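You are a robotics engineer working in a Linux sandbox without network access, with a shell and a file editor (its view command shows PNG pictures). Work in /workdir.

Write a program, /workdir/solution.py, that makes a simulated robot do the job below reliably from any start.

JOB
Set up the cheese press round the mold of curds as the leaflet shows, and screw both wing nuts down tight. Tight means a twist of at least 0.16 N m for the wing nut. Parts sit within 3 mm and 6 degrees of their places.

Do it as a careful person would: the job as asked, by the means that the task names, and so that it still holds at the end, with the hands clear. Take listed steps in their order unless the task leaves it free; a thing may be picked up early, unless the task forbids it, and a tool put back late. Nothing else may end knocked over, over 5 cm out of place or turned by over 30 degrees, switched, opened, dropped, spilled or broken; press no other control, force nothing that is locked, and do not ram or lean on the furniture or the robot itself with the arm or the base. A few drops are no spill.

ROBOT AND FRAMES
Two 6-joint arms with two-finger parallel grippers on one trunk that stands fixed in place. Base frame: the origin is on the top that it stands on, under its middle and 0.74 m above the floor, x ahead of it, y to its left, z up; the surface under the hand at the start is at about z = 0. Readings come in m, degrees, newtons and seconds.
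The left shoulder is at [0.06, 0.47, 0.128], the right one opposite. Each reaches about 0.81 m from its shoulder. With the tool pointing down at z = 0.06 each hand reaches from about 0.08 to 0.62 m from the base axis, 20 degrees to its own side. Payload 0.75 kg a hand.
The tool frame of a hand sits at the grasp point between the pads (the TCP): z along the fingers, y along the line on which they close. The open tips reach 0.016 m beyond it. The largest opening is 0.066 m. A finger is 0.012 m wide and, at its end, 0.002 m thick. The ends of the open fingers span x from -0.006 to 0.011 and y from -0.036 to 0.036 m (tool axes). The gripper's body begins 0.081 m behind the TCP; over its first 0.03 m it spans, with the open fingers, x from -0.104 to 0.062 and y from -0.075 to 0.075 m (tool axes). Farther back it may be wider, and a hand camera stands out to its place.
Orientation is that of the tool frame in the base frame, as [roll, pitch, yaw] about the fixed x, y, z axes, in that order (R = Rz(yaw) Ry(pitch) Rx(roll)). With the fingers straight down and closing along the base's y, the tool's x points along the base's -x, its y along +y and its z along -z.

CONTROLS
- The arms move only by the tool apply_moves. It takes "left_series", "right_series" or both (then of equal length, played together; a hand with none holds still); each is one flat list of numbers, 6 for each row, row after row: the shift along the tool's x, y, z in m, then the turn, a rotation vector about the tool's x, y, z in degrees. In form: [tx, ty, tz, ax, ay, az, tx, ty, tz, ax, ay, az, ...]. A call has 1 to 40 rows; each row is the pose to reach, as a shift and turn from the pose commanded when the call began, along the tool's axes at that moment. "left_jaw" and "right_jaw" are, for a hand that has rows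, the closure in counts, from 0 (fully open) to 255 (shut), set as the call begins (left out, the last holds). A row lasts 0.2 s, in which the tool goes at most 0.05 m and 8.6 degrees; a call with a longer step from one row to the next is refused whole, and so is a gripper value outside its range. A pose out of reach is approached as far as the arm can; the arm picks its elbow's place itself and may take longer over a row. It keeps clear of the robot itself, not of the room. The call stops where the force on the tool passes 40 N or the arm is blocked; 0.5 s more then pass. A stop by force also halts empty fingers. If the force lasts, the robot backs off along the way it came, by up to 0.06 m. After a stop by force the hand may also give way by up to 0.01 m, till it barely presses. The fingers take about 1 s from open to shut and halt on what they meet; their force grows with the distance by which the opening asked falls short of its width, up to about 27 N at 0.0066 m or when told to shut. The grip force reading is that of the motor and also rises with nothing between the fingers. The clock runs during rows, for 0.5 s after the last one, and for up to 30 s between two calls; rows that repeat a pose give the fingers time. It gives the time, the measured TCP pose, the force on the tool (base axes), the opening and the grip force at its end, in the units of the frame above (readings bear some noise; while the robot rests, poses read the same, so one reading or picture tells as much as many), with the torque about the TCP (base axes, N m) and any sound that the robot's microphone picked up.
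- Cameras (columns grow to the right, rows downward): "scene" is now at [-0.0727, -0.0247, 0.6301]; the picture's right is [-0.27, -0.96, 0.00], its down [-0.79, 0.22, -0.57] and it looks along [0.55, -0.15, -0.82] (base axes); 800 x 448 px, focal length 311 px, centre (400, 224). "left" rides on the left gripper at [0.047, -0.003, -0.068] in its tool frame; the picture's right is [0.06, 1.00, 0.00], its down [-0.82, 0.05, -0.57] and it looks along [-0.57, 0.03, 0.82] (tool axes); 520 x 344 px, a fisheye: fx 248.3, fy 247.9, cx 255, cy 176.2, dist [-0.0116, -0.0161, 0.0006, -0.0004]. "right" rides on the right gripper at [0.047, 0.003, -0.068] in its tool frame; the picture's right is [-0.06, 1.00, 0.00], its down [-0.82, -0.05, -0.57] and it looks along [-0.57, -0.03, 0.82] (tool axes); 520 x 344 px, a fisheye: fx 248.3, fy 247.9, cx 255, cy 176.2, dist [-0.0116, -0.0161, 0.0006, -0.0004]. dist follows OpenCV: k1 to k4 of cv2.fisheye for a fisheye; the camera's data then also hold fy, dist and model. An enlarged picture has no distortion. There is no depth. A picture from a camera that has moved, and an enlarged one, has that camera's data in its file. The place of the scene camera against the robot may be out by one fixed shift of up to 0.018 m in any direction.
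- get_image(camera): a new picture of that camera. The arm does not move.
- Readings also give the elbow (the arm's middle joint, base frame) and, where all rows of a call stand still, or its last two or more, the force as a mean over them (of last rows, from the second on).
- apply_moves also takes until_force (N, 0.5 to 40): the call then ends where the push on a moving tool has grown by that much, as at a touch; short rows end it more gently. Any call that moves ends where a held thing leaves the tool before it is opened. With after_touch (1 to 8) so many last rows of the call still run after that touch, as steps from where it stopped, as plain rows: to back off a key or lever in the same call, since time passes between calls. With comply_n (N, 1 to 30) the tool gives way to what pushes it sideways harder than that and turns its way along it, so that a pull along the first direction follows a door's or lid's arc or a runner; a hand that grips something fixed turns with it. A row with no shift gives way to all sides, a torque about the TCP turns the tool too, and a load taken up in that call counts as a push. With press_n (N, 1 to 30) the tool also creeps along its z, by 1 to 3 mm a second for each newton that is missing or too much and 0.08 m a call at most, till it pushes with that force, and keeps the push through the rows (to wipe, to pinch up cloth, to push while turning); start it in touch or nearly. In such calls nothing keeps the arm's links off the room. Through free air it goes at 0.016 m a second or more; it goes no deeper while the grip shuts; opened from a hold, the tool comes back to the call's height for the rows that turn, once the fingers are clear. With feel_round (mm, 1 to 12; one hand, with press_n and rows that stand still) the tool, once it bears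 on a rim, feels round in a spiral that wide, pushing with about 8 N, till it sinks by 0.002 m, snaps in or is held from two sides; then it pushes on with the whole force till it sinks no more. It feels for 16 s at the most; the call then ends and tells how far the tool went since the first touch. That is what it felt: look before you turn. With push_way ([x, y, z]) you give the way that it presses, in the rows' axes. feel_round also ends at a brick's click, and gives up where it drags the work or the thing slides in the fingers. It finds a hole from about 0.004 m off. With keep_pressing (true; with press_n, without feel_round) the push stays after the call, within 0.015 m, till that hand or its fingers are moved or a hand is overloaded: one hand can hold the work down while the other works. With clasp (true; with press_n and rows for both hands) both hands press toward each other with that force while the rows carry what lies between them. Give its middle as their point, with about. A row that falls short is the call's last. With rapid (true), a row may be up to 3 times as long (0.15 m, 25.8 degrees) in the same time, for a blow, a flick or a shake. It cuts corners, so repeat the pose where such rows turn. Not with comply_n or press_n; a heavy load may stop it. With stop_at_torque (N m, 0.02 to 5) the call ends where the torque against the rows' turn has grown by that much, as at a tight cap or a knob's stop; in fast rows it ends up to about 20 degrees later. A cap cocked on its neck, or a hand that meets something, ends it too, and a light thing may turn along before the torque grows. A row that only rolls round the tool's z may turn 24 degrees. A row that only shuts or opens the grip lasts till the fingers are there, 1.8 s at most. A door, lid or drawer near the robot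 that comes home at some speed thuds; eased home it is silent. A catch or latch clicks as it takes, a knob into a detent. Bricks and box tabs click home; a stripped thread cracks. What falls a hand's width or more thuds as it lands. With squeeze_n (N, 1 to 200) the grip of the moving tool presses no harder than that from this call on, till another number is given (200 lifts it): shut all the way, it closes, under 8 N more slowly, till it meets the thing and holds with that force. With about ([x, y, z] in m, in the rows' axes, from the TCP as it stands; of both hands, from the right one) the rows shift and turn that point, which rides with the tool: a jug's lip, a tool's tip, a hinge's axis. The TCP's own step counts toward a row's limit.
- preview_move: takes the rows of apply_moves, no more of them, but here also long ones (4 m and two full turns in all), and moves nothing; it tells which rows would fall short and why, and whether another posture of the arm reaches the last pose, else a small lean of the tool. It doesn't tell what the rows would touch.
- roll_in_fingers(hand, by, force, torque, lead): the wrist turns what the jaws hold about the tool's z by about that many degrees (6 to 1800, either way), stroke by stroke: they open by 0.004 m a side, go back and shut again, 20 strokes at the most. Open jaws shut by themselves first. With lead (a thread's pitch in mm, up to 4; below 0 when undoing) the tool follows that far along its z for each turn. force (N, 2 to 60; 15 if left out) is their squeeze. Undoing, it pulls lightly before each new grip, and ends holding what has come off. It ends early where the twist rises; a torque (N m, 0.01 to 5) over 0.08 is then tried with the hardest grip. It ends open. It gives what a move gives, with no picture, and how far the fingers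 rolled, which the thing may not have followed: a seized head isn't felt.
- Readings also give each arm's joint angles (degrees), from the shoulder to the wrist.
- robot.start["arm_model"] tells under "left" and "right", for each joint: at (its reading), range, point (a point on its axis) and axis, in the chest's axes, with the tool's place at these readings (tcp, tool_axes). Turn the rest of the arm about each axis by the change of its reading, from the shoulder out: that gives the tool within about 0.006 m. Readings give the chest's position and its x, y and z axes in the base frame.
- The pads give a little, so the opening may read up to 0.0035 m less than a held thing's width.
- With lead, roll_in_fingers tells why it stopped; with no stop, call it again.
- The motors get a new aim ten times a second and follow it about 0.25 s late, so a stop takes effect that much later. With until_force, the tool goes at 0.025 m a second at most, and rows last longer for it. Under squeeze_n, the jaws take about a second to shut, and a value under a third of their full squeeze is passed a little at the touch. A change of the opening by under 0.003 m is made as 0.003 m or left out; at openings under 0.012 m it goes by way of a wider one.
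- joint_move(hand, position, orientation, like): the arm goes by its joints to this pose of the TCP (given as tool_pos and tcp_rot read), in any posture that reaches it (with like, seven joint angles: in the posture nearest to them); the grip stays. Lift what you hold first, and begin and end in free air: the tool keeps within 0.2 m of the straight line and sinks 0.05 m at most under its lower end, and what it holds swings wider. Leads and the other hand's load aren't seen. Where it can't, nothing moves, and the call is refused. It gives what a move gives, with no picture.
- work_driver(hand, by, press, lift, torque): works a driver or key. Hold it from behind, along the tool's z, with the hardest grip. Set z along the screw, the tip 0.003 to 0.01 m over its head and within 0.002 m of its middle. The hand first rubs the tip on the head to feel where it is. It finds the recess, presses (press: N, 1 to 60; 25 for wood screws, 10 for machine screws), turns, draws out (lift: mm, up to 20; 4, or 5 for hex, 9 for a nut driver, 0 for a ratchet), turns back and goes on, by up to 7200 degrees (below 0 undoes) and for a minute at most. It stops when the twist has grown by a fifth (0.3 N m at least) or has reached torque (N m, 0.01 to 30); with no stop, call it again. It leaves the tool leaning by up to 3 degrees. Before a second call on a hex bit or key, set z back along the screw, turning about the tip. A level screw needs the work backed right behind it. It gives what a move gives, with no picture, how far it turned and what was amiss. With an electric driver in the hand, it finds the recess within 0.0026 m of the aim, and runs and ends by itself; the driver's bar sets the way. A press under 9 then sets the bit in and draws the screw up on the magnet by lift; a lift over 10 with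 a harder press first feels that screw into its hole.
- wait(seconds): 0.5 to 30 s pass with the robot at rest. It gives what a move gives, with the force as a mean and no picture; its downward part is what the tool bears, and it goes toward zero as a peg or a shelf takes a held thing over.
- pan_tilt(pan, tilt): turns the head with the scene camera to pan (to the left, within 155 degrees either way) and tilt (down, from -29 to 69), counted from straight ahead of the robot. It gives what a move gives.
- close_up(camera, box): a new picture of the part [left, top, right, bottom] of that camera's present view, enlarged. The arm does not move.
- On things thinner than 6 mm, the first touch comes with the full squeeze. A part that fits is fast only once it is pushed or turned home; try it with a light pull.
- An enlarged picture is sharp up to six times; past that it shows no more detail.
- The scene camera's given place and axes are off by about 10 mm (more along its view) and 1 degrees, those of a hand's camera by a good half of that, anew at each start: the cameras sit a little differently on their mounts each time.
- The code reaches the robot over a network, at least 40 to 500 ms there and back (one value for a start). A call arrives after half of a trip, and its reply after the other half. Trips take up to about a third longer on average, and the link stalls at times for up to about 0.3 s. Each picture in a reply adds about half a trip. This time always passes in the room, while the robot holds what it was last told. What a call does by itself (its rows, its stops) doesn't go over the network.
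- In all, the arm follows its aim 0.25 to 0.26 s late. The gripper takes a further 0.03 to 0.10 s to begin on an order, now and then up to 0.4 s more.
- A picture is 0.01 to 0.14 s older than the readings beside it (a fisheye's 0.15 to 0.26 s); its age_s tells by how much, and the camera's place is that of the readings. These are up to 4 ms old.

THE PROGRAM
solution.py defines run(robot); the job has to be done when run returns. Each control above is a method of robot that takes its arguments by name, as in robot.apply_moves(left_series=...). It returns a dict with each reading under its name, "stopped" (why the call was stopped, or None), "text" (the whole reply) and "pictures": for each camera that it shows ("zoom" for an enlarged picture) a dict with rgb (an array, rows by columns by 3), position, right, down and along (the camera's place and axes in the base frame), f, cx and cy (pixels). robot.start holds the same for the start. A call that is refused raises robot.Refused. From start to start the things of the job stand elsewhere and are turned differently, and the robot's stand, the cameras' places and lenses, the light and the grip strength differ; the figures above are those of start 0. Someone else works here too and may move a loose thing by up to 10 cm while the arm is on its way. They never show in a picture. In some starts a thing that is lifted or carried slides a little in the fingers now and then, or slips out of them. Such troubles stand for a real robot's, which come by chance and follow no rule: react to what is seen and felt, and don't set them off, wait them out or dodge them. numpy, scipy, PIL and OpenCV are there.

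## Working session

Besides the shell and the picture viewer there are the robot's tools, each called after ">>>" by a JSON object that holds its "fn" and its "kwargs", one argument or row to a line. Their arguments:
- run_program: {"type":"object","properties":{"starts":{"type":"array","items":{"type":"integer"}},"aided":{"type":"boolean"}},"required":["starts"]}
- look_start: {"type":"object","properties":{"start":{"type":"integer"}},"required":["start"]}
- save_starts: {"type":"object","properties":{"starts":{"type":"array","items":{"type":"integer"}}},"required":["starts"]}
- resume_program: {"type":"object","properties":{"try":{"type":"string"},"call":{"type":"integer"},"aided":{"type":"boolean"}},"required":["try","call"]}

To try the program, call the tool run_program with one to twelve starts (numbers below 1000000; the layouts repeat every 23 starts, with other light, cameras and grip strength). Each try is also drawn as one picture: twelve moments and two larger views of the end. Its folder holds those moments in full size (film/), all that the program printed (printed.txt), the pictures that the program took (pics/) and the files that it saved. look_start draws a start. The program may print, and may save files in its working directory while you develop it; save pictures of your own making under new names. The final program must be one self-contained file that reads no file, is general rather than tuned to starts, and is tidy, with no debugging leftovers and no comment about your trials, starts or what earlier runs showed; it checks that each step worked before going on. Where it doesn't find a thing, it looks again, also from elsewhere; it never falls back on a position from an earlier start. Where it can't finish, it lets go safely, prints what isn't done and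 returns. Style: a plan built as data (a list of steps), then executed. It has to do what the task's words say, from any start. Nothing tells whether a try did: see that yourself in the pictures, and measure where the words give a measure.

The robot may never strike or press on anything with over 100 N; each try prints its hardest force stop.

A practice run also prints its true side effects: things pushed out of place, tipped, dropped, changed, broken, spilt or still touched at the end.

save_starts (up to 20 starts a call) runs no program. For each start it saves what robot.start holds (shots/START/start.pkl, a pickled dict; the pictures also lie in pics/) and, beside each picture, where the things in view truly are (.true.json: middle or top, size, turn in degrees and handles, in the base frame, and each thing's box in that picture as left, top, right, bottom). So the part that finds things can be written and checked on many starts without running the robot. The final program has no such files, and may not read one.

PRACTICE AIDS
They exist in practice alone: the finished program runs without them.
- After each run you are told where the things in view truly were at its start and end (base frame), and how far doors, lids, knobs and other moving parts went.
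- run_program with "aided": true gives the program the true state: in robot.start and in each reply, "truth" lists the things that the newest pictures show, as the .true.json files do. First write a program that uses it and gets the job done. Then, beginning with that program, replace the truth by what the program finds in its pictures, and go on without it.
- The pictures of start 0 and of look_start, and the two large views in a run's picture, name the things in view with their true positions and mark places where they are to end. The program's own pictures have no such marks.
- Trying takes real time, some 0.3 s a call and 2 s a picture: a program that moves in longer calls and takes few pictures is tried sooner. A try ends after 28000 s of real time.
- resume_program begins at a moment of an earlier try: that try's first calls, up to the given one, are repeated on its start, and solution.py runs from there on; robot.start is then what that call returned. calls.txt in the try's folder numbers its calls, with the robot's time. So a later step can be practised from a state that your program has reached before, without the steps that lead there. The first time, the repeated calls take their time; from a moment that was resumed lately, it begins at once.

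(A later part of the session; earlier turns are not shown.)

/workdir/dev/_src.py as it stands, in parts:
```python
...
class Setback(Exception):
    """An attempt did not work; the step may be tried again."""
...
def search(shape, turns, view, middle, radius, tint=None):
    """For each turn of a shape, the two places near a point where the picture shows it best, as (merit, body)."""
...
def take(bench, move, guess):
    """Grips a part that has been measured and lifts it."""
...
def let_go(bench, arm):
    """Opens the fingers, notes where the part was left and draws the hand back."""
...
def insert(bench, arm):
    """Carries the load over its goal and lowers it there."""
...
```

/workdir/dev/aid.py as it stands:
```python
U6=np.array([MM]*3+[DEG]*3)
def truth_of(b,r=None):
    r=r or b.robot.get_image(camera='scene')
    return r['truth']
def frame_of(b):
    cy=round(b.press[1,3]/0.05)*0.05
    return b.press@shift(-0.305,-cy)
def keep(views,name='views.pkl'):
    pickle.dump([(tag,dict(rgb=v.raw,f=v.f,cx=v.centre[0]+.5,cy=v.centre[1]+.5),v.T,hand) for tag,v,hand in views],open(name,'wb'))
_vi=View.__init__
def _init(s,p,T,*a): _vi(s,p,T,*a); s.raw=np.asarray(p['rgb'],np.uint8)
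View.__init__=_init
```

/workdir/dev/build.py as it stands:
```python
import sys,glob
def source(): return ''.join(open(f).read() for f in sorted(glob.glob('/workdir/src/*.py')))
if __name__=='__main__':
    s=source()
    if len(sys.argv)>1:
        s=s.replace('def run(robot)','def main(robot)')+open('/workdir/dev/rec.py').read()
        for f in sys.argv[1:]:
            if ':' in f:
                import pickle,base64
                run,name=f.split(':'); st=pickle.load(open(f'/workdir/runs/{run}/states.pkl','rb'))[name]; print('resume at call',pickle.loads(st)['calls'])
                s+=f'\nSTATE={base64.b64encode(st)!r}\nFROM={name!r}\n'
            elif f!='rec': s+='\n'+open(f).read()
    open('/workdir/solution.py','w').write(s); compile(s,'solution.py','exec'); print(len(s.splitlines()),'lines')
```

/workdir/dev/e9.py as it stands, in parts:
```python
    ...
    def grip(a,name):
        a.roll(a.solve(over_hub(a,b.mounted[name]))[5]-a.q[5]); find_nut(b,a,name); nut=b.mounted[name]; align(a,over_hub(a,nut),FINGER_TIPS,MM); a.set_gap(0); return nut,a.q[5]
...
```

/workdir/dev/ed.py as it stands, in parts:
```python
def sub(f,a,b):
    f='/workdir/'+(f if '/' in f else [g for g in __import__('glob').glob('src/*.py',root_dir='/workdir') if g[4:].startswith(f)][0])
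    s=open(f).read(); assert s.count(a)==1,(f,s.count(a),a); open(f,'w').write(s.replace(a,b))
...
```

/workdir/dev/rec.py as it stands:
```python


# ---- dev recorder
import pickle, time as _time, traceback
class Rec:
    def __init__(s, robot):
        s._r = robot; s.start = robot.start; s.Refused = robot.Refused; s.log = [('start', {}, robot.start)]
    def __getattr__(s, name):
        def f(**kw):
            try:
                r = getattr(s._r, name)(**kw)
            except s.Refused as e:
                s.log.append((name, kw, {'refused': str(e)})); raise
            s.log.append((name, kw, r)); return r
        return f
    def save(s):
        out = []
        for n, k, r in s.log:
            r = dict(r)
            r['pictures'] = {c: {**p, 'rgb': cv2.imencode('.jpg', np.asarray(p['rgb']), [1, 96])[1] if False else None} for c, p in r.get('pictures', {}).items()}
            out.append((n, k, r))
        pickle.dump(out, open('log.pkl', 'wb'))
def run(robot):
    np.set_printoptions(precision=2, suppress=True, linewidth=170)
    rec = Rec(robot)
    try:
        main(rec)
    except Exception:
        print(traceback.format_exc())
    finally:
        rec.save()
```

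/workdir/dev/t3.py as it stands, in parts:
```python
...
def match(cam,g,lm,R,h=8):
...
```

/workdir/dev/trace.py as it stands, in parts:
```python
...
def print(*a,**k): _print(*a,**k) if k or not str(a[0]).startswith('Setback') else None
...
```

```bash
cd /workdir; cat src/h_bench.py src/g_calibrate.py
```

```text
# ---------------------------------------------------------------- the bench

class Bench:
    """The robot and what it knows of the table."""

    def __init__(self, robot):
        self.robot = robot
        self.arms = [Arm(robot, 'left'), Arm(robot, 'right')]
        self.chance = np.random.default_rng(0)
        self.overview = self.press = self.leaflet = None
        self.boards, self.mounted = [], {}
        self.loose = {name: [] for name in KINDS}
        self.mistaken, self.failed_grips = [], []

    def things(self, *ignored):
        """The press, the boards and the parts."""
        bodies = [PRESS.at(self.press), *self.boards, *self.mounted.values(), *sum(self.loose.values(), [])]
        return [body for body in bodies if body not in ignored]

    def obstacles(self, *ignored):
        room = [TABLE if self.boards else TABLE.at(shift(z=0.08)), STAND]
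        return room if self.press is None else room + [self.leaflet, *self.things(*ignored)]

    def forget(self, body):
        self.loose = {name: [other for other in bodies if other is not body] for name, bodies in self.loose.items()}

    def level(self, point):
        """The height of the table, a board or the slab under a point."""
        probe = np.array([[*point[:2], BOARD_TOP / 2]])
        if PRESS.at(self.press).distance(probe)[0] < 0:
            return SLAB[2]
        return BOARD_TOP * any(board.distance(probe)[0] < 0 for board in self.boards)

    def travel(self, arm, goal, margin=0.015, allowed=None):
        balls = hand_balls(arm.gap, arm.load)
        for corner in route(arm, goal, balls, self.obstacles(), margin, allowed):
            stopped = follow(arm, corner)
            if stopped:
                raise Setback(f'the {arm.side} arm was stopped: {stopped}')

    def park(self, but=None):
        """Takes the arms out of the way."""
        for arm in self.arms:
            home = shift(0.27, 0.56 * arm.outward, 0.3) @ turn('y', np.pi)
            if arm is not but and np.linalg.norm(arm.T[:3, 3] - home[:3, 3]) > 0.03:
                self.travel(arm, arm.solve(home), 0.025)

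    def look(self, points, screens=()):
        """An enlarged picture from the scene camera of the part of its view that holds the points."""
        whole = self.overview
        box = framed(whole.project(points).reshape(-1, 2), np.zeros(2), whole.size, [130, 73])
        return View(self.robot.close_up(camera='scene', box=box)['pictures']['zoom'], whole.T, whole.white, screens)

    # ------------------------------------------------------------ the press

    def find_press(self):
        """Finds the press and the leaflet, sets the scene camera right and returns the pattern of the slab."""
        self.robot.pan_tilt(pan=0, tilt=55)
        picture = self.robot.get_image(camera='scene')['pictures']['scene']
        self.overview = View(picture, camera_pose(picture))
        press = PRESS.at(find_slab(self.overview))
        view = self.look(surroundings(press, 0.02))
        press = fitted(press, [view], [30, 30, 15, 1.5, 1.5, 5], (12, 8, 5, 3, 2, 1, 1), pivot=press.T)
        if edge_support(press, [view]) < 0.25:
            raise Setback('the press is not seen')
        self.press = shift(*press.T[:2, 3]) @ turn('z', heading(press.T))
        view.T = self.overview.T = self.press @ inverse(press.T) @ view.T
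        self.leaflet = find_leaflet(self.overview, self.press)
        top = slab_top(view, self.press)
        self.overview.white = np.median(top, (0, 1))
        return top.mean(-1)

    def calibrate(self):
        """Finds the errors of both arms and their cameras from pictures of the press."""
        for arm in self.arms:
            rise_by(arm, 0.28 - arm.T[2, 3], 20 * MM)
        self.park()
        marble = self.find_press()
        for arm in self.arms:
            sights, whites = [], []
            for q in telling_poses(arm, self.press, self.obstacles(), 10):
                self.travel(arm, q, 0.03)
                view = arm.look(carry(self.press, corners((-0.1, 0.1), (-0.14, 0.14), [SLAB[2]])))
                try:
                    view.T, weights = camera_by_press(view, self.press, marble)
                except Setback:
                    continue
                sights.append((arm.q, view.T, weights))
                whites.append(np.median(slab_top(view, self.press), (0, 1)))
                unexplained = adjust_arm(arm, self.press, sights)
            self.park()
            if len(sights) < 6 or unexplained > 3:
                raise Setback(f'the {arm.side} arm could not be calibrated')
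            arm.white = np.median(whites, 0)

    def follow_press(self):
        """Finds the press anew and, if it has been shifted, takes along what is mounted on it."""
        view = self.look(surroundings(PRESS.at(self.press), 0.1))

        def refitted(T):
            moved = [body.at(T @ inverse(self.press) @ body.T) for body in self.mounted.values()]
            press = fitted(PRESS.at(T), [view], [8, 8, 0.01, 0.01, 0.01, 3], (6, 4, 2, 1, 1), moved, T)
            return edge_support(press, [view], moved), press.T

        T = max(map(refitted, (self.press, find_slab(view))), key=lambda pair: pair[0])[1]
        if np.abs(carry(T, np.diag(SLAB / 2)) - carry(self.press, np.diag(SLAB / 2))).max() > 1.5 * MM:
            self.mounted = {name: body.at(T @ inverse(self.press) @ body.T) for name, body in self.mounted.items()}
            self.press = T

    # ------------------------------------------------------------ the loose parts

    def find_boards(self, views):
        boards, yaws = [], list(turn('z', np.arange(-44, 45, 2) * DEG))
        for side, view in zip((1, -1), views):
            found = search(BOARD, yaws, view, np.array([0.34, 0.3 * side, BOARD_TOP / 2]), 0.15, 'blue')
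            board = fitted(max(found, key=lambda pair: pair[0])[1], [view], [5, 5, 0.01, 0.01, 0.01, 2], (5, 3, 2, 1))
            boards += [board] + [PEGS.at(board.T)] * (side < 0)
        self.boards = boards

    def doubt(self, body):
        """How much less likely a find is because a closer look has already failed there."""
        return 0.2 * sum(other.solids is body.solids and np.linalg.norm(other.centre - body.centre) < 0.02
                         for other in self.mistaken)

    def dropped(self, body, view):
        """A body slid along its line of sight till it rests on what is under it."""
        height = body.centre[2] - body.skin(0.01)[:, 2].min()
        for level in (SLAB[2], BOARD_TOP, 0.0):
            centre = view.on_level(view.project(body.centre), level + height)
            if self.level(centre) == level:
                break
        return body.at(shift(*centre - body.centre) @ body.T)

    def scan(self, kind, views):
        """The places where pictures may be showing a kind of part, likeliest first."""
        taken = [STAND, self.leaflet, *self.things(*self.boards)]
        found, steps = [], np.arange(-0.056, 0.057, 4 * MM)
        for view, x, y in itertools.product(views, np.arange(0.11, 0.7, 0.11), np.arange(-0.605, 0.61, 0.11)):
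            middle = np.array([x, y, BOARD_TOP / 2 + kind.shape.middle[2]])
            places = middle + np.array(corners(steps, steps, [0]))
            tint = tinted(view.from_above(shift(*middle), steps, steps), view.white, kind.tint)
            places = places[(blurred(tint, 1).ravel() > 0.45) & view.shows(places, 10) & view.shows(middle)]
            if len(places) and not hidden(places, view.eye, [*taken[3:], *view.screens], 2 * MM).all():
                found += [(merit, self.dropped(body, view), view)
                          for merit, body in search(kind.shape, kind.usual, view, middle, 0.06, kind.tint) if merit > 0.35]
        for merit, body, view in sorted(found, key=lambda find: self.doubt(find[1]) - find[0]):
            if (min(other.distance(body.centre[None])[0] for other in taken) > 0.9 * body.half.min()
                    and not hidden(body.centre[None], view.eye, view.screens, 2 * MM)[0]):
                taken.append(fitted(body, [view], [3, 3, 0.5, 3, 3, 5], (3, 2, 1)))
                yield taken[-1]

    def find_loose(self, names, views):
        """Finds the parts of some kinds that are not mounted, but for those that were left on top of the press."""
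        for name in names:
            self.loose[name] = [body for body in self.loose[name] if body.T[2, 3] > SLAB[2] + 0.02]
        for name in names:
            kind = KINDS[name]
            missing = kind.count - sum(body.solids is kind.shape.solids for body in self.things())
            self.loose[name] += itertools.islice(self.scan(kind, views), max(missing, 0))

    def survey(self):
        """Finds the press, the boards and the loose parts with the scene camera."""
        self.park()
        self.follow_press()
        views = [self.look(np.array(corners((0.05, 0.72), (0, 0.65 * side), (0, 0.05)))) for side in (1, -1)]
        self.find_boards(views)
        self.find_loose(KINDS, views)

    def sweep(self, name):
        """Looks for a kind of part with the hands' cameras."""
        views = []
        for arm in self.arms:
            self.park(but=arm)
            for x, y in ((0.23, 0.3), (0.45, 0.42), (0.43, 0.13), (0.2, 0.07)):
                aim = np.array([x, y * arm.outward, BOARD_TOP])
                q = viewpoints(arm, aim, 0.3, self.obstacles(), 0.04, self.chance)
                if len(q):
                    self.travel(arm, q[unit((arm.forward(q) @ arm.mount)[:, :3, 3] - aim)[:, 2].argmax()], 0.03)
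                    views.append(arm.look(aim + corners((-0.17, 0.17), (-0.17, 0.17), [0])))
        self.find_loose([name], views)

    def views_of(self, arm, body):
        """Two pictures of a body from the hand's camera, taken from different sides."""
        size, others = np.linalg.norm(body.half), self.things(body)
        q = viewpoints(arm, body.centre, 0.15 + size, self.obstacles(), 0.025, self.chance)[:150]
        if len(q) < 5:
            return []
        eyes = (arm.forward(q) @ arm.mount)[:, :3, 3]
        points = body.skin(size / 2)
        points = points[np.linspace(0, len(points) - 1, 16).astype(int)]
        screened = hidden(np.tile(points, (len(q), 1)), np.repeat(eyes, len(points), 0), others, -MM)
        rays = unit(eyes - body.centre)
        merit = rays[:, 2] - 2 * screened.reshape(len(q), -1).mean(1)
        views = []
        for _ in range(2):
            best = (merit - 0.15 * np.linalg.norm((q - arm.q) * JOINT_COST, axis=1)).argmax()
            self.travel(arm, q[best], 0.02)
            views.append(arm.look(surroundings(body, 0.02)))
            merit += 2 * np.minimum(np.linalg.norm(rays - rays[best], axis=1), 0.75)
        return views

    def inspect(self, guess):
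        """A part as measured with the camera of the nearer hand, or None if it is not there."""
        arm = min(self.arms, key=lambda arm: np.linalg.norm((arm.shoulder[:3, 3] + arm.T[:3, 3] / 4
                                                             - 1.25 * guess.centre)[:2]))
        self.park(but=arm)
        views = self.views_of(arm, guess)
        support, body = recognised(kind_of(guess), views, guess, self.things(guess)) if views else (0, None)
        return upright(body) if support > 0.55 else None

    def locate(self, name, goal):
        """Measures the first loose part of a kind. If it is not there, looks again, from elsewhere and at its goal."""
        def sweep():
            self.sweep(name)

        def at_goal():
            self.loose[name].insert(0, KINDS[name].shape.at(goal))

        for look_again in (self.survey, at_goal, sweep, self.survey, sweep, None):
            if self.loose[name]:
                guess = self.loose[name][0]
                body = self.inspect(guess)
                if body:
                    self.loose[name][0] = body
                    return body
                self.forget(guess)
                self.mistaken.append(guess)
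            if look_again:
                look_again()
        raise Setback(f'the {name} is not found')


# ---------------------------------------------------------------- calibration

GRAIN = 0.8 * MM
ARM_SPREAD = np.array([15 * MM, 15 * MM, 2 * MM, 0.25 * DEG, 0.25 * DEG, 0]
                      + [3 * DEG] * 6 + [8 * MM] * 3 + [0.7 * DEG] * 3)


def paleness(rgb):
    return np.log(rgb.min(-1) + 10) - 0.7 * np.log(rgb.max(-1) + 10)


def find_leaflet(view, press):
    """The leaflet, which leans behind the press and has less colour than the table beside it."""
    foot, ys = press @ shift(0.24), np.arange(-0.4, 0.4, 2 * MM)
    sheet = view.from_above(foot @ turn('y', -60 * DEG), np.arange(0.01, 0.08, 2 * MM), ys)
    rims = np.concatenate([-np.ones(12), np.ones(12), np.zeros(186), np.ones(12), -np.ones(12)])
    merit = np.convolve(np.percentile(paleness(sheet), 70, axis=0), rims, 'valid')
    T = foot @ shift(y=ys[merit.argmax() + len(rims) // 2])
    return fitted(LEAFLET.at(T), [view], [8, 5, 0.01, 0.01, 0.01, 2], (10, 6, 4, 3), pivot=T)


def find_slab(view):
    """The pose of the press: its slab is the rectangle with less colour than the table round it."""
    xs, ys = np.arange(-0.35, 0.35, 2 * MM), np.arange(-0.45, 0.45, 2 * MM)
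    best = []
    for yaw in np.arange(-30, 31, 3) * DEG:
        T = shift(0.33, 0, SLAB[2]) @ turn('z', yaw)
        pale = paleness(view.from_above(T, xs, ys))
        rows, columns = np.round(SLAB[:2] / (2 * MM)).astype(int)
        inside = cv2.blur(pale, (columns, rows))
        sides = [np.roll(cv2.blur(pale, size), way * offset, axis) for way in (-1, 1)
                 for size, offset, axis in (((columns, 8), rows // 2 + 12, 0), ((8, rows), columns // 2 + 6, 1))]
        merit = inside - 0.5 * np.max(sides, 0) - 0.5 * np.mean(sides, 0)
        merit *= (np.abs(xs[:, None]) < 0.13) & (np.abs(ys) < 0.2)
        i, j = np.unravel_index(merit.argmax(), merit.shape)
        best.append((merit[i, j], T @ shift(xs[i], ys[j], -SLAB[2])))
    return max(best, key=lambda found: found[0])[1]


def slab_top(view, press):
    """The top of the slab as a picture shows it, spread out flat."""
    xs, ys = (np.arange(-count, count + 1) * GRAIN for count in (SLAB[:2] / 2 / GRAIN).astype(int) - 4)
    return view.from_above(press @ shift(z=SLAB[2]), xs, ys)


def marble_sightings(T, marble, view, reach):
    """Where a picture shows patches of the slab's veins, which marble holds as seen from above."""
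    top, border, half = T @ shift(z=SLAB[2]), int(reach / GRAIN) + 2, 18 if reach > 5 * MM else 11
    xs, ys = ((np.arange(-border, count + border) - count // 2) * GRAIN for count in marble.shape)
    seen = view.from_above(top, xs, ys).mean(-1)
    points, found = [], []
    for i, j in itertools.product(*(np.arange(half, count - half, 20) for count in marble.shape)):
        patch = marble[i - half:i + half + 1, j - half:j + half + 1]
        window = seen[i - half:i + half + 1 + 2 * border, j - half:j + half + 1 + 2 * border]
        match = cv2.matchTemplate(window, patch, cv2.TM_CCOEFF_NORMED)
        a, b = np.unravel_index(match.argmax(), match.shape)
        if match[a, b] > 0.7 and 0 < min(a, b) and max(a, b) < 2 * border:
            points.append([xs[i + border], ys[j + border], 0])
            found.append([xs[i + a] + GRAIN * peak(*match[a - 1:a + 2, b]),
                          ys[j + b] + GRAIN * peak(*match[a, b - 1:b + 2]), 0])
    if len(points) < 6:
        raise Setback('the hand camera does not see the slab')
    points, pixels = carry(top, points), view.project(carry(top, found))
    return [(view, points, pixels, np.tile(normal, (len(points), 1)), np.full(len(points), 4.0))
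            for normal in np.eye(2)]


def camera_by_press(view, press, marble):
    """The true pose of a hand's camera, and the matrix that weighs the press's misplacement as seen by it."""
    def gather(T, reach):
        edges = edge_sightings(PRESS.at(T), view, reach) if reach < 2 * MM else []
        return marble_sightings(T, marble, view, max(reach, 2 * MM)) + edges
    T, information = settle(press, [0.03] * 3 + [0.1] * 3, gather, np.array([45, 15, 4, 2, 1, 1]) * MM)
    spread = inverse(information) + np.diag([0.2 * MM] * 3 + [0.05 * DEG] * 3) ** 2
    return press @ inverse(T) @ view.T, np.linalg.cholesky(inverse(spread)).T


def with_errors(arm, errors):
    """An arm's linkage and its camera's mount, given the errors of its shoulder, joints and mount."""
    linkage = Linkage(nudged(arm.given.shoulder, errors[:6]), arm.links, errors[6:12])
    return linkage, arm.given_mount @ nudged(np.eye(4), errors[12:])


def camera_model(arm, q, errors):
    linkage, mount = with_errors(arm, errors)
    return linkage.forward(q) @ mount


def telling_poses(arm, press, obstacles, count):
    """Joint angles from which the hand's camera sees the slab, chosen to tell the arm's errors apart."""
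    q = viewpoints(arm, carry(press, SLAB[2] * UP), 0.25, obstacles, 0.05, np.random.default_rng(0))
    plain = inverse(camera_model(arm, q, 0 * ARM_SPREAD))
    slopes = np.stack([difference(inverse(press) @ camera_model(arm, q, errors) @ plain @ press, np.eye(4))
                       for errors in np.diag(ARM_SPREAD / 100)], -1) * 100
    slopes = slopes / np.array([0.3 * MM] * 3 + [0.1 * DEG] * 3)[:, None]
    gains, information, chosen = np.swapaxes(slopes, 1, 2) @ slopes, np.eye(len(ARM_SPREAD)), []
    for _ in range(count):
        chosen.append(np.linalg.slogdet(information + gains)[1].argmax())
        information = information + gains[chosen[-1]]
        gains[chosen[-1]] = 0
    return sorted(q[chosen], key=lambda angles: angles[5] * arm.outward)


def adjust_arm(arm, press, sights):
    """Sets an arm's errors so as to explain its sights of the press. Returns what is left unexplained."""
    q, cameras, weights = (np.array(column) for column in zip(*sights))

    def misses(scaled):
        misplaced = difference(camera_model(arm, q, scaled * ARM_SPREAD) @ inverse(cameras) @ press, press)
        return np.concatenate([scaled, np.einsum('nij,nj->ni', weights, misplaced).ravel()])

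    result = least_squares(misses, least_squares(misses, 0 * ARM_SPREAD).x, loss='soft_l1', f_scale=2)
    linkage, arm.mount = with_errors(arm, result.x * ARM_SPREAD)
    arm.shoulder, arm.offsets = linkage.shoulder, linkage.offsets
    return np.median(np.abs(result.fun))
```

```bash
cd /workdir; awk -F'[][]' '$2>=340 && $2<=760' runs/038_start82/trace.txt | cut -c1-220
```

```text
[344]  seen collar 0.91 [ 137.78 -231.12    6.25] tilt 0.5 roll -0 err [-0.42 -0.02 -0.75]
[344]  move right cost 1.42 width 22 open 36 gripcost 0.40 lean 0 0 to [ 282.87 -137.58  169.38] 0 4.0 s 
[352]   held collar 0.76 [ 0.2 -0.1 -1.  -3.6  0.9  0.1] gap 20.8 err [0.08 0.83 0.5 ]
[355]   held collar 0.79 [-0.9  0.4  0.3  1.3  2.8  0. ] gap 20.8 err [-0.32 -0.38 -0.24]
[370]   lowered [ 282.4 -137.5  194.3] -> [ 282.1 -137.7  169.6] left 0.2 [2.4, 2.0, 0.5] err [-0.74 -0.12 -0.4 ]
[377]  seen collar 0.78 [ 282.8  -138.06  175.13] tilt 0.2 roll -0 err [-0.07 -0.48 -0.87]
[377] STEP left collar t 743.2
[381]  seen collar 0.90 [ 262.42 -424.95   16.75] tilt 0.1 roll 0 err [-0.47 -0.29 -0.25]
[381]  move right cost 2.57 width 22 open 36 gripcost 0.40 lean 15 15 to [282.15  62.41 169.38] 0 2.9 s 
[390]   held collar 0.92 [ 0.4  0.2 -0.6 -0.1 -0.1  0.2] gap 20.8 err [-0.88 -0.03  0.41]
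[395]   held collar 0.86 [-0.1  0.   0.1  0.2  0.2  0. ] gap 20.8 err [0.74 0.51 0.02]
[401]   lowered [282.8  62.6 194.5] -> [281.3  60.6 188.4] left 19.0 [0.5, 4.3, 8.2] err [ 0.16  0.21 -0.6 ]
[403]   held collar 0.82 [-3.3  0.4  0.4  1.9 20.   0.4] gap 20.5 err [0.72 0.24 0.39]
[403] SETBACK the part sits too crookedly in the fingers ['persist', 'mount', 'insert', 'goal_for']
[439] found 2 views 8 s {'collar': [[267, -424, 16]], 'nut': [[156, -309, 9], [211, -397, 19]]}
[443]  seen collar 0.89 [ 265.41 -424.15   16.95] tilt 0.9 roll 0 err [-0.48 -0.51 -0.05]
[443]  move right cost 2.56 width 22 open 36 gripcost 0.40 lean 14 15 to [282.15  62.41 169.38] 0 2.8 s 
[453]   held collar 0.79 [-0.4  0.4 -0.9  1.2  3.2 -0.8] gap 21.1 err [-0.9  -0.88  1.09]
[456]   held collar 0.74 [ 0.1  0.  -0.2  0.  -0.2 -0. ] gap 21.1 err [ 0.42 -0.87  0.73]
[466]   lowered [282.2  62.1 194.4] -> [282.2  62.4 167.9] left -1.5 [0.3, 1.3, 3.7] err [ 0.09 -0.98  0.92]
[473]  seen collar 0.81 [282.67  61.73 175.99] tilt 0.7 roll -0 err [ 0.52  0.32 -0.01]
[473] STEP right wing nut t 923.6
[478]  seen nut 0.76 [ 154.93 -309.7     7.98] tilt 91.8 roll -19 err [-0.55  0.34 -1.02]
[478]  no move 0.0
[478]  move right cost 5.40 width 13 open 19 gripcost 1.40 lean 19 60 to [ 372.93 -415.07   13.92] 30 8.2 s G:hub
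[487]   held nut 0.86 [ 0.4  0.3 -0.2 -1.7  1.  -1.7] gap 12.4 err [-1.06 -0.62  0.03]
[487] SETBACK the part sits too crookedly in the fingers ['persist', 'mount', 'insert', 'goal_for']
[512] found 2 views 3 s {'nut': [[211, -397, 19], [155, -309, 9]]}
[516]  seen nut 0.79 [ 210.12 -397.61   17.89] tilt 90.8 roll -20 err [-0.68 -0.77 -1.11]
[516]  no move 0.0
[516]  move right cost 3.93 width 16 open 25 gripcost 1.00 lean 17 49 to [ 365.86 -414.14   13.92] 30 3.2 s G:wing
[524]   held nut 0.85 [-0.   0.2 -0.2  2.7  1.1  1.1] gap 14.6 err [-0.39 -0.07 -1.  ]
[526]   held nut 0.81 [ 1.2  0.4 -1.4 -1.2 -3.6 -1.8] gap 14.6 err [-1.3  -0.49  0.54]
[531]   lowered [ 366.  -413.6   21.1] -> [ 365.1 -413.6   17.3] left -0.2 [-1.0, 0.0, 0.5] err [-0.54 -0.2   0.39]
[538]  seen nut 0.80 [ 363.81 -415.69   22.31] tilt 2.3 roll -1 err [-0.05 -0.39  1.31]
[538]  move right cost 0.49 width 18 open 32 gripcost 0.00 lean 2 0 to [ 282.87 -137.58  191.  ] 0 0.0 s G:hub
[546]   held nut 0.86 [-0.2  0.5 -0.1  1.2  1.2  0.5] gap 17.0 err [-1.42 -0.57  0.58]
[549]   held nut 0.81 [-0.3 -0.1 -0.1  0.   1.3  0.2] gap 17.0 err [ 0.1   0.25 -0.36]
[555]   lowered [ 282.9 -137.   195.6] -> [ 282.5 -137.7  190.6] left 4.6 [-1.5, -0.8, 9.2] err [-0.37 -0.15  0.3 ]
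[558]   thread True dz -0.9 [ -3.6  -3.6 -18.1] gap 17.0 err [0.17 0.06 0.39]
[565]  seen nut 0.85 [ 282.46 -137.83  201.14] tilt 0.3 roll -0 err [-0.41 -0.25  0.14]
[565] STEP left wing nut t 1126.3
[571]  seen nut 0.75 [ 153.93 -311.01    7.88] tilt 91.0 roll -18 err [-0.57  0.03 -1.12]
[571]  no move 0.0
[571]  move right cost 5.30 width 16 open 21 gripcost 1.80 lean 11 51 to [134.35 -81.51   3.92] 30 5.5 s G:wing
[576] SETBACK the right hand is held back ['persist', 'mount', 'take', 'align']
[581] found 2 views 2 s {'nut': [[155, -309, 9]]}
[585]  seen nut 0.76 [ 153.58 -311.07    8.3 ] tilt 91.9 roll -20 err [-0.91 -0.03 -0.7 ]
[585]  no move 0.0
[585]  move right cost 5.13 width 16 open 21 gripcost 1.80 lean 13 51 to [134.35 -81.51   3.92] 30 6.1 s G:wing
[590] SETBACK the right hand is held back ['persist', 'mount', 'take', 'align']
[595] found 2 views 2 s {'nut': [[155, -309, 9]]}
[599]  seen nut 0.79 [ 153.73 -310.91    8.41] tilt 91.1 roll -20 err [-0.76  0.14 -0.59]
[599]  no move 0.0
[599]  move right cost 5.22 width 16 open 21 gripcost 1.60 lean 13 55 to [134.93 -82.92   3.92] 30 5.9 s G:wing
[603] SETBACK the right hand is held back ['persist', 'mount', 'take', 'align']
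[608] found 2 views 2 s {'nut': [[155, -310, 9]]}
[612]  seen nut 0.74 [ 153.92 -311.14    8.24] tilt 90.7 roll -19 err [-0.57 -0.09 -0.76]
[612]  no move 0.0
[612]  move right cost 6.69 width 16 open 21 gripcost 1.80 lean 11 51 to [134.35 -81.51   3.92] 30 6.6 s G:wing
[612]  move right cost 0.82 width 13 open 23 gripcost 0.30 lean 9 10 to [ 388.27 -291.73   18.88] 90 1.9 s G:hub
[620]   held nut 0.82 [ 1.3 -0.8 -0.1 -1.9 -0.   2.5] gap 13.2 err [-0.75 -0.65 -0.43]
[622]   held nut 0.86 [ 0.  -0.  -0.3 -0.6  0.4 -0.2] gap 13.0 err [-0.18  0.07 -0.14]
[628]   lowered [ 388.5 -291.3   22.3] -> [ 388.6 -291.9   19.6] left 0.7 [-1.5, -0.7, 9.1] err [-1.13  0.04  0.58]
[635]  seen nut 0.69 [ 378.18 -299.53   19.01] tilt 88.8 roll 19 err [-1.26 -1.29  0.01]
[635]  no move 0.0
[635]  move right cost 3.93 width 16 open 25 gripcost 1.00 lean 16 49 to [144.14 -84.14   3.92] 30 2.7 s G:wing
[643]   held nut 0.80 [ 1.5 -0.7 -0.7  0.1 -3.7  1.4] gap 14.6 err [-1.27 -0.95  0.99]
[646]   held nut 0.81 [ 0.6 -0.1 -0.9 -2.9 -0.4 -1.1] gap 14.6 err [ 0.76 -0.44  1.43]
[649]   lowered [143.5 -83.8  11.2] -> [144.2 -84.    5.9] left -1.5 [-0.2, 0.4, 1.6] err [ 0.4  -0.71  1.06]
[657]  seen nut 0.84 [145.48 -86.09  10.99] tilt 2.7 roll -3 err [-0.2  -0.01 -0.01]
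[657]  move left cost 0.64 width 18 open 32 gripcost 0.00 lean 3 0 to [282.15  62.41 191.  ] 0 0.0 s G:hub
[672]   held nut 0.81 [-0.4  0.4 -0.8  0.1  3.5  0.1] gap 17.0 err [-0.17  0.29  0.42]
[675]   held nut 0.83 [-0.1  0.1 -0.5  0.2  1.7 -0.6] gap 17.0 err [-0.81 -0.6   0.93]
[680]   lowered [282.3  62.9 195. ] -> [282.2  62.5 190.9] left 4.9 [2.4, -6.3, 13.1] err [-0.06  0.17  0.58]
[683]   thread True dz -2.2 [ -0.6   0.1 -13.4] gap 15.9 err [-0.06  0.13 -0.67]
[690]  seen nut 0.79 [282.49  62.6  200.72] tilt 0.3 roll 0 err [ 0.34  0.19 -0.28]
[690] STEP running the left wing nut down t 1442.6
[729]   turn left twist 0.00 z 185.9 calls 9 [7.3, -9.9, -0.3] err [-0.35  0.19 -0.4 ] 
[751] STEP tightening the right wing nut t 1581.9
```

```bash
cd /workdir; awk -F'[][]' '$2>=330 && $2<=600' runs/038_start87/trace.txt | cut -c1-220; cat runs/038_start87/printed.txt
```

```text
[337]   held collar 0.81 [-0.2  0.  -1.1 -0.1  0.5  0. ] gap 20.1 err [-0.8   0.56  0.52]
[340]   held collar 0.80 [-1.1 -0.2  0.2 -0.8  3.9  0.1] gap 20.1 err [ 0.23 -0.23  0.66]
[355]   lowered [303.6 153.8 195.7] -> [303.4 154.  167.3] left -1.5 [0.8, -2.2, 2.3] err [ 0.35 -0.01  0.26]
[362]  seen collar 0.87 [303.09 153.29 176.17] tilt 1.0 roll 0 err [ 0.06 -0.68  0.17]
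[362] STEP right wing nut t 754.5
[367]  seen nut 0.76 [ 160.11 -300.68    8.59] tilt 91.3 roll -18 err [ 0.11 -0.72 -0.41]
[367]  no move 0.0
[367]  move right cost 5.25 width 13 open 19 gripcost 1.40 lean 18 60 to [ 264.35 -268.49   13.92] 30 7.1 s G:hub
[375]   held nut 0.79 [-0.3  0.4  0.2  0.1  0.6 -0.4] gap 12.3 err [-0.06 -0.35 -0.11]
[377]   held nut 0.78 [-0.3 -0.3 -0.8 -1.7  1.8  0.7] gap 12.3 err [-0.29 -0.18  0.16]
[377] SETBACK the part sits too crookedly in the fingers ['persist', 'mount', 'insert', 'goal_for']
[414] found 2 views 3 s {'nut': [[159, -299, 9], [220, -390, 11]]}
[418]  seen nut 0.78 [ 159.15 -300.02    8.34] tilt 89.6 roll -20 err [ 0.14 -0.05 -0.66]
[418]  no move 0.0
[418]  move right cost 5.26 width 13 open 19 gripcost 1.40 lean 20 60 to [ 264.35 -268.49   13.92] 30 6.3 s G:hub
[426]   held nut 0.83 [ 0.6 -0.9 -0.  -3.3 -0.3 -0.5] gap 12.3 err [-0.57 -0.49 -0.79]
[426] SETBACK the part sits too crookedly in the fingers ['persist', 'mount', 'insert', 'goal_for']
[451] found 2 views 3 s {'nut': [[159, -297, 9], [220, -390, 11]]}
[455]  seen nut 0.75 [ 158.26 -298.      8.12] tilt 92.5 roll -18 err [-0.72 -0.02 -0.88]
[455]  no move 0.0
[455]  move right cost 5.24 width 13 open 19 gripcost 1.40 lean 18 60 to [ 264.35 -268.49   13.92] 30 6.5 s G:hub
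[463]   held nut 0.79 [-0.1  0.8  0.2  0.9  0.9 -0.2] gap 12.3 err [-0.52 -0.05 -0.94]
[465]   held nut 0.79 [-0.5 -0.6  1.6 -2.9  3.   0.8] gap 12.2 err [-1.03 -0.31  0.35]
[465] SETBACK the part sits too crookedly in the fingers ['persist', 'mount', 'insert', 'goal_for']
[500] found 2 views 3 s {'nut': [[157, -299, 9], [220, -390, 11]]}
[504]  seen nut 0.75 [ 156.9  -299.76    8.67] tilt 92.2 roll -19 err [-0.1   0.24 -0.33]
[504]  no move 0.0
[504]  move right cost 5.27 width 13 open 19 gripcost 1.40 lean 19 60 to [ 264.35 -268.49   13.92] 30 7.5 s G:hub
[513]   held nut 0.79 [-0.2 -0.8  0.6  0.3  0.  -0.4] gap 12.3 err [ 0.24 -0.01 -0.24]
[515]   held nut 0.78 [-0.2 -0.3 -1.  -1.4  2.2  0.4] gap 12.3 err [-0.64 -0.35  0.37]
[519]   lowered [ 264.2 -267.8   17.4] -> [ 263.8 -268.8   14.3] left 0.4 [-1.7, -1.2, 7.6] err [-0.12 -0.7   0.44]
[526]  seen nut 0.84 [ 262.52 -268.18   21.43] tilt 0.8 roll 0 err [-0.06 -0.57  0.43]
[526]  move right cost 0.49 width 18 open 32 gripcost 0.00 lean 1 0 to [305.67 -46.02 191.  ] 0 0.0 s G:hub
[534]   held nut 0.83 [-0.1  0.7 -0.4  0.6  2.3  0.2] gap 16.7 err [-0.21 -0.34  0.02]
[537]   held nut 0.79 [ 0.  -0.   0.1  0.2 -0.3 -0.2] gap 16.7 err [-0.46 -0.18  0.58]
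[544]   lowered [306.1 -45.6 195.2] -> [305.7 -46.5 190.5] left 4.5 [2.9, 3.0, 12.7] err [-0.05 -0.53  0.18]
[547]   thread True dz -1.1 [ -6.8 -11.1 -11.1] gap 16.7 err [ 0.18 -0.06  0.06]
[554]  seen nut 0.77 [306.19 -46.13 201.05] tilt 1.3 roll 1 err [ 0.52 -0.12  0.05]
[554] STEP left wing nut t 1159.7
[558]  seen nut 0.78 [ 219.47 -390.38   11.52] tilt 0.3 roll 0 err [-0.72 -0.2   0.52]
[558]  no move 0.0
[566]  move right cost 0.93 width 42 open 56 gripcost 0.00 lean 15 15 to [140.  -40.   -0.6] 0 1.5 s G:tips
[576]   held nut 0.84 [-0.3  0.4  0.4 -0.5  1.   0.2] gap 40.9 err [-0.17  0.16  0.2 ]
[579]   held nut 0.80 [-2.  -0.2  2.4 -0.6  1.5 -0.5] gap 40.9 err [ 0.51  0.83 -2.58]
[584]   lowered [140.6 -39.6   3.4] -> [138.5 -40.3  -1.1] left -0.5 [-0.7, -1.7, 0.6] err [ 0.98  0.99 -2.43]
[591]  seen nut 0.82 [137.92 -40.96  11.37] tilt 0.3 roll -0 err [0.33 0.27 0.37]
[591]  move left cost 0.40 width 18 open 32 gripcost 0.00 lean 0 0 to [303.03 153.97 191.  ] 0 0.0 s G:hub
The right wing nut bore a twist of 0.41 N m.
The left wing nut bore a twist of 0.55 N m.
The press is set up and tight.
cpu 327
```

```bash
cd /workdir; cat > /tmp/st.py <<'E'
import glob,re
rows=[]
for f in sorted(glob.glob('runs/03[3-8]_*/trace.txt')):
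    L=open(f).read().splitlines()
    kind=None
    for i,l in enumerate(L):
        m=re.search(r' seen (\w+)',l)
        if m: kind=m.group(1)
        m=re.match(r'\[(\d+)\]  move (\w+) cost ([\d.]+) width (\d+) open (\d+) gripcost ([\d.]+) lean (\d+) (\d+)',l)
        if m:
            if i+1<len(L) and re.match(r'\[\d+\]  move',L[i+1]): continue
            res='?'
            for l2 in L[i+1:]:
                if 'SETBACK' in l2: res=l2.split('SETBACK')[1][:45]; break
                if ' seen ' in l2: res='ok'; break
            rows.append((float(m.group(3)),kind,m.group(4),m.group(5),m.group(7),m.group(8),res,f.split('/')[1]))
rows.sort()
for r in rows:
    if r[0]>4.2: print(r)
import collections
for lo,hi in((0,1),(1,2),(2,3),(3,4.2),(4.2,5),(5,6),(6,99)):
    c=collections.Counter(r[6] for r in rows if lo<=r[0]<hi); print(lo,hi,dict(c))
E
python3 /tmp/st.py
```

```text
(4.22, 'nut', '16', '25', '11', '55', 'ok', '035_start27')
(4.25, 'nut', '16', '25', '19', '49', 'ok', '036_start32')
(4.26, 'nut', '16', '25', '11', '55', 'ok', '033_start4')
(4.26, 'nut', '16', '25', '11', '55', 'ok', '034_start14')
(4.26, 'nut', '16', '25', '12', '55', 'ok', '038_start73')
(4.28, 'nut', '16', '25', '18', '49', 'ok', '035_start39')
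(4.3, 'nut', '16', '25', '9', '55', 'ok', '034_start7')
(4.31, 'collar', '22', '36', '23', '22', 'ok', '033_start17')
(4.31, 'nut', '16', '25', '13', '51', 'ok', '036_start62')
(4.35, 'nut', '16', '25', '18', '49', 'ok', '035_start31')
(4.36, 'nut', '16', '25', '10', '55', 'ok', '036_start29')
(4.37, 'collar', '22', '36', '23', '22', 'ok', '034_start17')
(4.38, 'nut', '13', '19', '2', '20', " the right arm cannot reach there ['mount', '", '033_start8')
(4.39, 'nut', '16', '25', '10', '55', 'ok', '034_start6')
(4.41, 'nut', '16', '25', '18', '51', 'ok', '034_start6')
(4.41, 'nut', '16', '25', '20', '51', 'ok', '036_start29')
(4.44, 'nut', '16', '25', '19', '51', 'ok', '036_start52')
(4.44, 'nut', '16', '25', '9', '55', " the part has been moved ['persist', 'mount',", '038_start76')
(4.45, 'nut', '16', '25', '17', '49', 'ok', '035_start54')
(4.51, 'nut', '16', '25', '18', '49', 'ok', '038_start77')
(4.51, 'nut', '16', '25', '22', '51', 'ok', '035_start29')
(4.53, 'nut', '16', '25', '12', '55', 'ok', '038_start70')
(4.56, 'nut', '16', '25', '12', '55', 'ok', '034_start7')
(4.56, 'nut', '16', '25', '19', '49', 'ok', '033_start8')
(4.6, 'nut', '16', '25', '15', '49', 'ok', '038_start84')
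(4.64, 'nut', '16', '25', '12', '51', 'ok', '034_start15')
(4.64, 'nut', '16', '25', '13', '55', 'ok', '038_start76')
(4.66, 'nut', '16', '25', '26', '47', 'ok', '035_start31')
(4.66, 'nut', '16', '25', '26', '47', 'ok', '036_start55')
(4.67, 'nut', '16', '25', '18', '49', 'ok', '036_start32')
(4.69, 'nut', '13', '19', '11', '30', " the right arm cannot reach there ['take', 'a", '033_start8')
(4.7, 'nut', '16', '25', '18', '49', 'ok', '035_start54')
(4.71, 'nut', '13', '23', '21', '40', " the right arm cannot reach there ['take', 'a", '035_start49')
(4.72, 'nut', '16', '25', '16', '49', 'ok', '034_start12')
(4.72, 'nut', '16', '25', '20', '49', 'ok', '034_start8')
(4.77, 'collar', '22', '36', '7', '30', " the right arm cannot reach there ['mount', '", '033_start0')
(4.77, 'nut', '16', '25', '30', '49', ' the right arm was stopped: stopped in row 5 ', '035_start39')
(4.83, 'nut', '13', '19', '21', '40', " the right arm cannot reach there ['take', 'a", '033_start3')
(4.83, 'nut', '16', '25', '21', '51', ' the right arm was stopped: stopped in row 7 ', '036_start62')
(4.94, 'nut', '16', '25', '17', '49', 'ok', '036_start58')
(4.96, 'nut', '16', '25', '22', '51', 'ok', '033_start16')
(5.02, 'nut', '16', '25', '12', '55', 'ok', '034_start18')
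(5.02, 'nut', '16', '25', '27', '47', 'ok', '036_start56')
(5.13, 'nut', '16', '21', '13', '51', " the right hand is held back ['persist', 'mou", '038_start82')
(5.2, 'nut', '16', '25', '19', '49', 'ok', '034_start10')
(5.22, 'nut', '16', '21', '13', '55', " the right hand is held back ['persist', 'mou", '038_start82')
(5.24, 'nut', '13', '19', '18', '60', ' the part sits too crookedly in the fingers [', '038_start87')
(5.25, 'nut', '13', '19', '18', '60', ' the part sits too crookedly in the fingers [', '038_start87')
(5.26, 'nut', '13', '19', '20', '60', ' the part sits too crookedly in the fingers [', '038_start87')
(5.27, 'nut', '13', '19', '19', '60', 'ok', '038_start87')
(5.3, 'nut', '16', '21', '11', '51', " the right hand is held back ['persist', 'mou", '038_start82')
(5.39, 'nut', '16', '25', '12', '51', 'ok', '038_start88')
(5.4, 'nut', '13', '19', '19', '60', ' the part sits too crookedly in the fingers [', '038_start82')
(5.44, 'nut', '16', '25', '12', '55', 'ok', '034_start19')
(5.51, 'nut', '42', '56', '18', '8', 'ok', '038_start77')
(5.55, 'nut', '16', '25', '18', '49', 'ok', '036_start51')
(5.75, 'nut', '16', '21', '13', '55', 'ok', '033_start13')
(5.8, 'nut', '42', '56', '26', '23', 'ok', '036_start48')
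(5.89, 'nut', '42', '56', '26', '23', 'ok', '033_start2')
(5.9, 'nut', '42', '56', '26', '23', 'ok', '035_start25')
(6.06, 'collar', '22', '36', '8', '8', " the right arm cannot reach there ['take', 'a", '033_start17')
(6.16, 'nut', '13', '19', '21', '40', " the right arm cannot reach there ['take', 'a", '033_start3')
(6.19, 'nut', '42', '50', '24', '15', " the right hand is held back ['persist', 'mou", '035_start31')
(6.25, 'nut', '42', '50', '23', '15', ' the right arm was stopped: stopped in row 2 ', '033_start8')
(6.37, 'nut', '42', '56', '26', '23', 'ok', '035_start49')
(6.41, 'nut', '40', '50', '20', '20', " the fingers missed the part ['main', 'persis", '035_start26')
(6.48, 'nut', '40', '50', '20', '20', " the fingers missed the part ['main', 'persis", '038_start95')
(6.5, 'nut', '42', '50', '29', '23', 'ok', '034_start8')
(6.63, 'collar', '22', '36', '15', '30', " the right arm cannot reach there ['mount', '", '033_start0')
(6.63, 'nut', '37', '49', '20', '20', " the fingers missed the part ['main', 'persis", '035_start31')
(6.77, 'nut', '42', '50', '29', '23', 'ok', '033_start3')
(7.17, 'nut', '33', '46', '30', '30', " the fingers missed the part ['main', 'persis", '035_start54')
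(7.17, 'nut', '42', '50', '35', '30', 'ok', '033_start8')
(7.42, 'nut', '42', '50', '36', '30', 'ok', '034_start3')
(7.73, 'nut', '13', '19', '21', '40', " the right arm cannot reach there ['take', 'a", '033_start3')
(8.37, 'nut', '21', '38', '20', '38', " the part has slipped ['persist', 'mount', 'i", '036_start72')
(9.13, 'nut', '21', '38', '30', '48', " the fingers missed the part ['main', 'persis", '036_start72')
(9.18, 'nut', '23', '38', '30', '48', " the fingers missed the part ['main', 'persis", '035_start49')
(10.4, 'nut', '42', '50', '53', '38', ' the right arm was stopped: stopped in row 8 ', '033_start14')
(10.44, 'nut', '42', '50', '52', '38', " the fingers missed the part ['main', 'persis", '033_start14')
0 1 {'ok': 495, ' the left arm was stopped: stopped in row 8 (': 1, ' the right arm was stopped: stopped in row 8 ': 8, " the part has been moved ['persist', 'mount',": 12, " the part has slid in the fingers ['main', 'p": 6, " the left hand is held back ['persist', 'moun": 2, " the part does not stay in its place ['run', ": 3, ' the right arm was stopped: stopped in row 6 ': 2, ' the right arm was stopped: stopped in row 7 ': 2, " the part has slipped ['persist', 'mount', 't": 1, ' the right arm was stopped: stopped in row 14': 1, ' the left arm was stopped: stopped in row 6 (': 2, ' the part sits too crookedly in the fingers [': 1, " the part is not seen in the fingers ['persis": 1, ' the right arm was stopped: stopped in row 5 ': 1, ' the left arm was stopped: stopped in row 7 (': 1, " the left arm finds no free way ['mount', 'lo": 1}
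1 2 {'ok': 180, " the part has been moved ['persist', 'mount',": 5, ' the right arm was stopped: stopped in row 5 ': 1, ' the left arm was stopped: stopped in row 6 (': 1, " the left hand is held back ['persist', 'moun": 1, " the part has slid in the fingers ['main', 'p": 1, ' the right arm was stopped: stopped in row 7 ': 1, " the part does not stay in its place ['run', ": 3, " the right hand is held back ['persist', 'mou": 1}
2 3 {'ok': 61, ' the part sits too crookedly in the fingers [': 2, " the part has been moved ['persist', 'mount',": 1, " the part does not go into its place ['main',": 1}
3 4.2 {" the part has been moved ['persist', 'mount',": 1, 'ok': 80, " the fingers missed the part ['main', 'persis": 1, ' the right arm was stopped: stopped in row 2 ': 1, ' the part sits too crookedly in the fingers [': 1, " the right hand is held back ['persist', 'mou": 1, " the right arm cannot reach there ['take', 'a": 2, ' the left arm was stopped: stopped in row 6 (': 1, ' the right arm was stopped: stopped in row 8 ': 1, ' the right arm was stopped: stopped in row 6 ': 1}
4.2 5 {'ok': 33, " the right arm cannot reach there ['mount', '": 2, " the part has been moved ['persist', 'mount',": 1, " the right arm cannot reach there ['take', 'a": 3, ' the right arm was stopped: stopped in row 5 ': 1, ' the right arm was stopped: stopped in row 7 ': 1}
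5 6 {'ok': 12, " the right hand is held back ['persist', 'mou": 3, ' the part sits too crookedly in the fingers [': 4}
6 99 {" the right arm cannot reach there ['take', 'a": 3, " the right hand is held back ['persist', 'mou": 1, ' the right arm was stopped: stopped in row 2 ': 1, 'ok': 5, " the fingers missed the part ['main', 'persis": 7, " the right arm cannot reach there ['mount', '": 1, " the part has slipped ['persist', 'mount', 'i": 1, ' the right arm was stopped: stopped in row 8 ': 1}
```

```bash
cd /workdir; rm -rf /tmp/src_bak8; cp -r src /tmp/src_bak8; cd dev; cat ed.py; cat > /tmp/e.py <<'E'
from ed import sub
sub('i_',"""        raise Setback('the part has slid in the fingers')
    bench.failed_grips.pop()
""","""        raise Setback('the part has slid in the fingers')
""")
sub('i_',"""    bench.failed_grips.append(tool)
""","")
sub('k_',"""        take(bench, move, body)
        insert(bench, move.arm)
        let_go(bench, move.arm)
""","""        bench.failed_grips.append(move.body.T @ move.grip.T)
        take(bench, move, body)
        insert(bench, move.arm)
        let_go(bench, move.arm)
        bench.failed_grips.pop()
""")
E
PYTHONPATH=. python3 /tmp/e.py; cd ..; python3 dev/build.py dev/aid.py dev/trace.py; diff -r /tmp/src_bak8 src
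```

```text
def sub(f,a,b):
    f='/workdir/'+(f if '/' in f else [g for g in __import__('glob').glob('src/*.py',root_dir='/workdir') if g[4:].startswith(f)][0])
    s=open(f).read(); assert s.count(a)==1,(f,s.count(a),a); open(f,'w').write(s.replace(a,b))
def between(f,a,b,new):
    f='/workdir/'+(f if '/' in f else [g for g in __import__('glob').glob('src/*.py',root_dir='/workdir') if g[4:].startswith(f)][0])
    s=open(f).read(); i=s.index(a); j=s.index(b,i+1) if b else len(s); open(f,'w').write(s[:i]+new+s[j:])
2080 lines
diff -r /tmp/src_bak8/i_handle.py src/i_handle.py
144d143
<     bench.failed_grips.append(tool)
164d162
<     bench.failed_grips.pop()
diff -r /tmp/src_bak8/k_plan.py src/k_plan.py
87a88
>         bench.failed_grips.append(move.body.T @ move.grip.T)
90a92
>         bench.failed_grips.pop()
```

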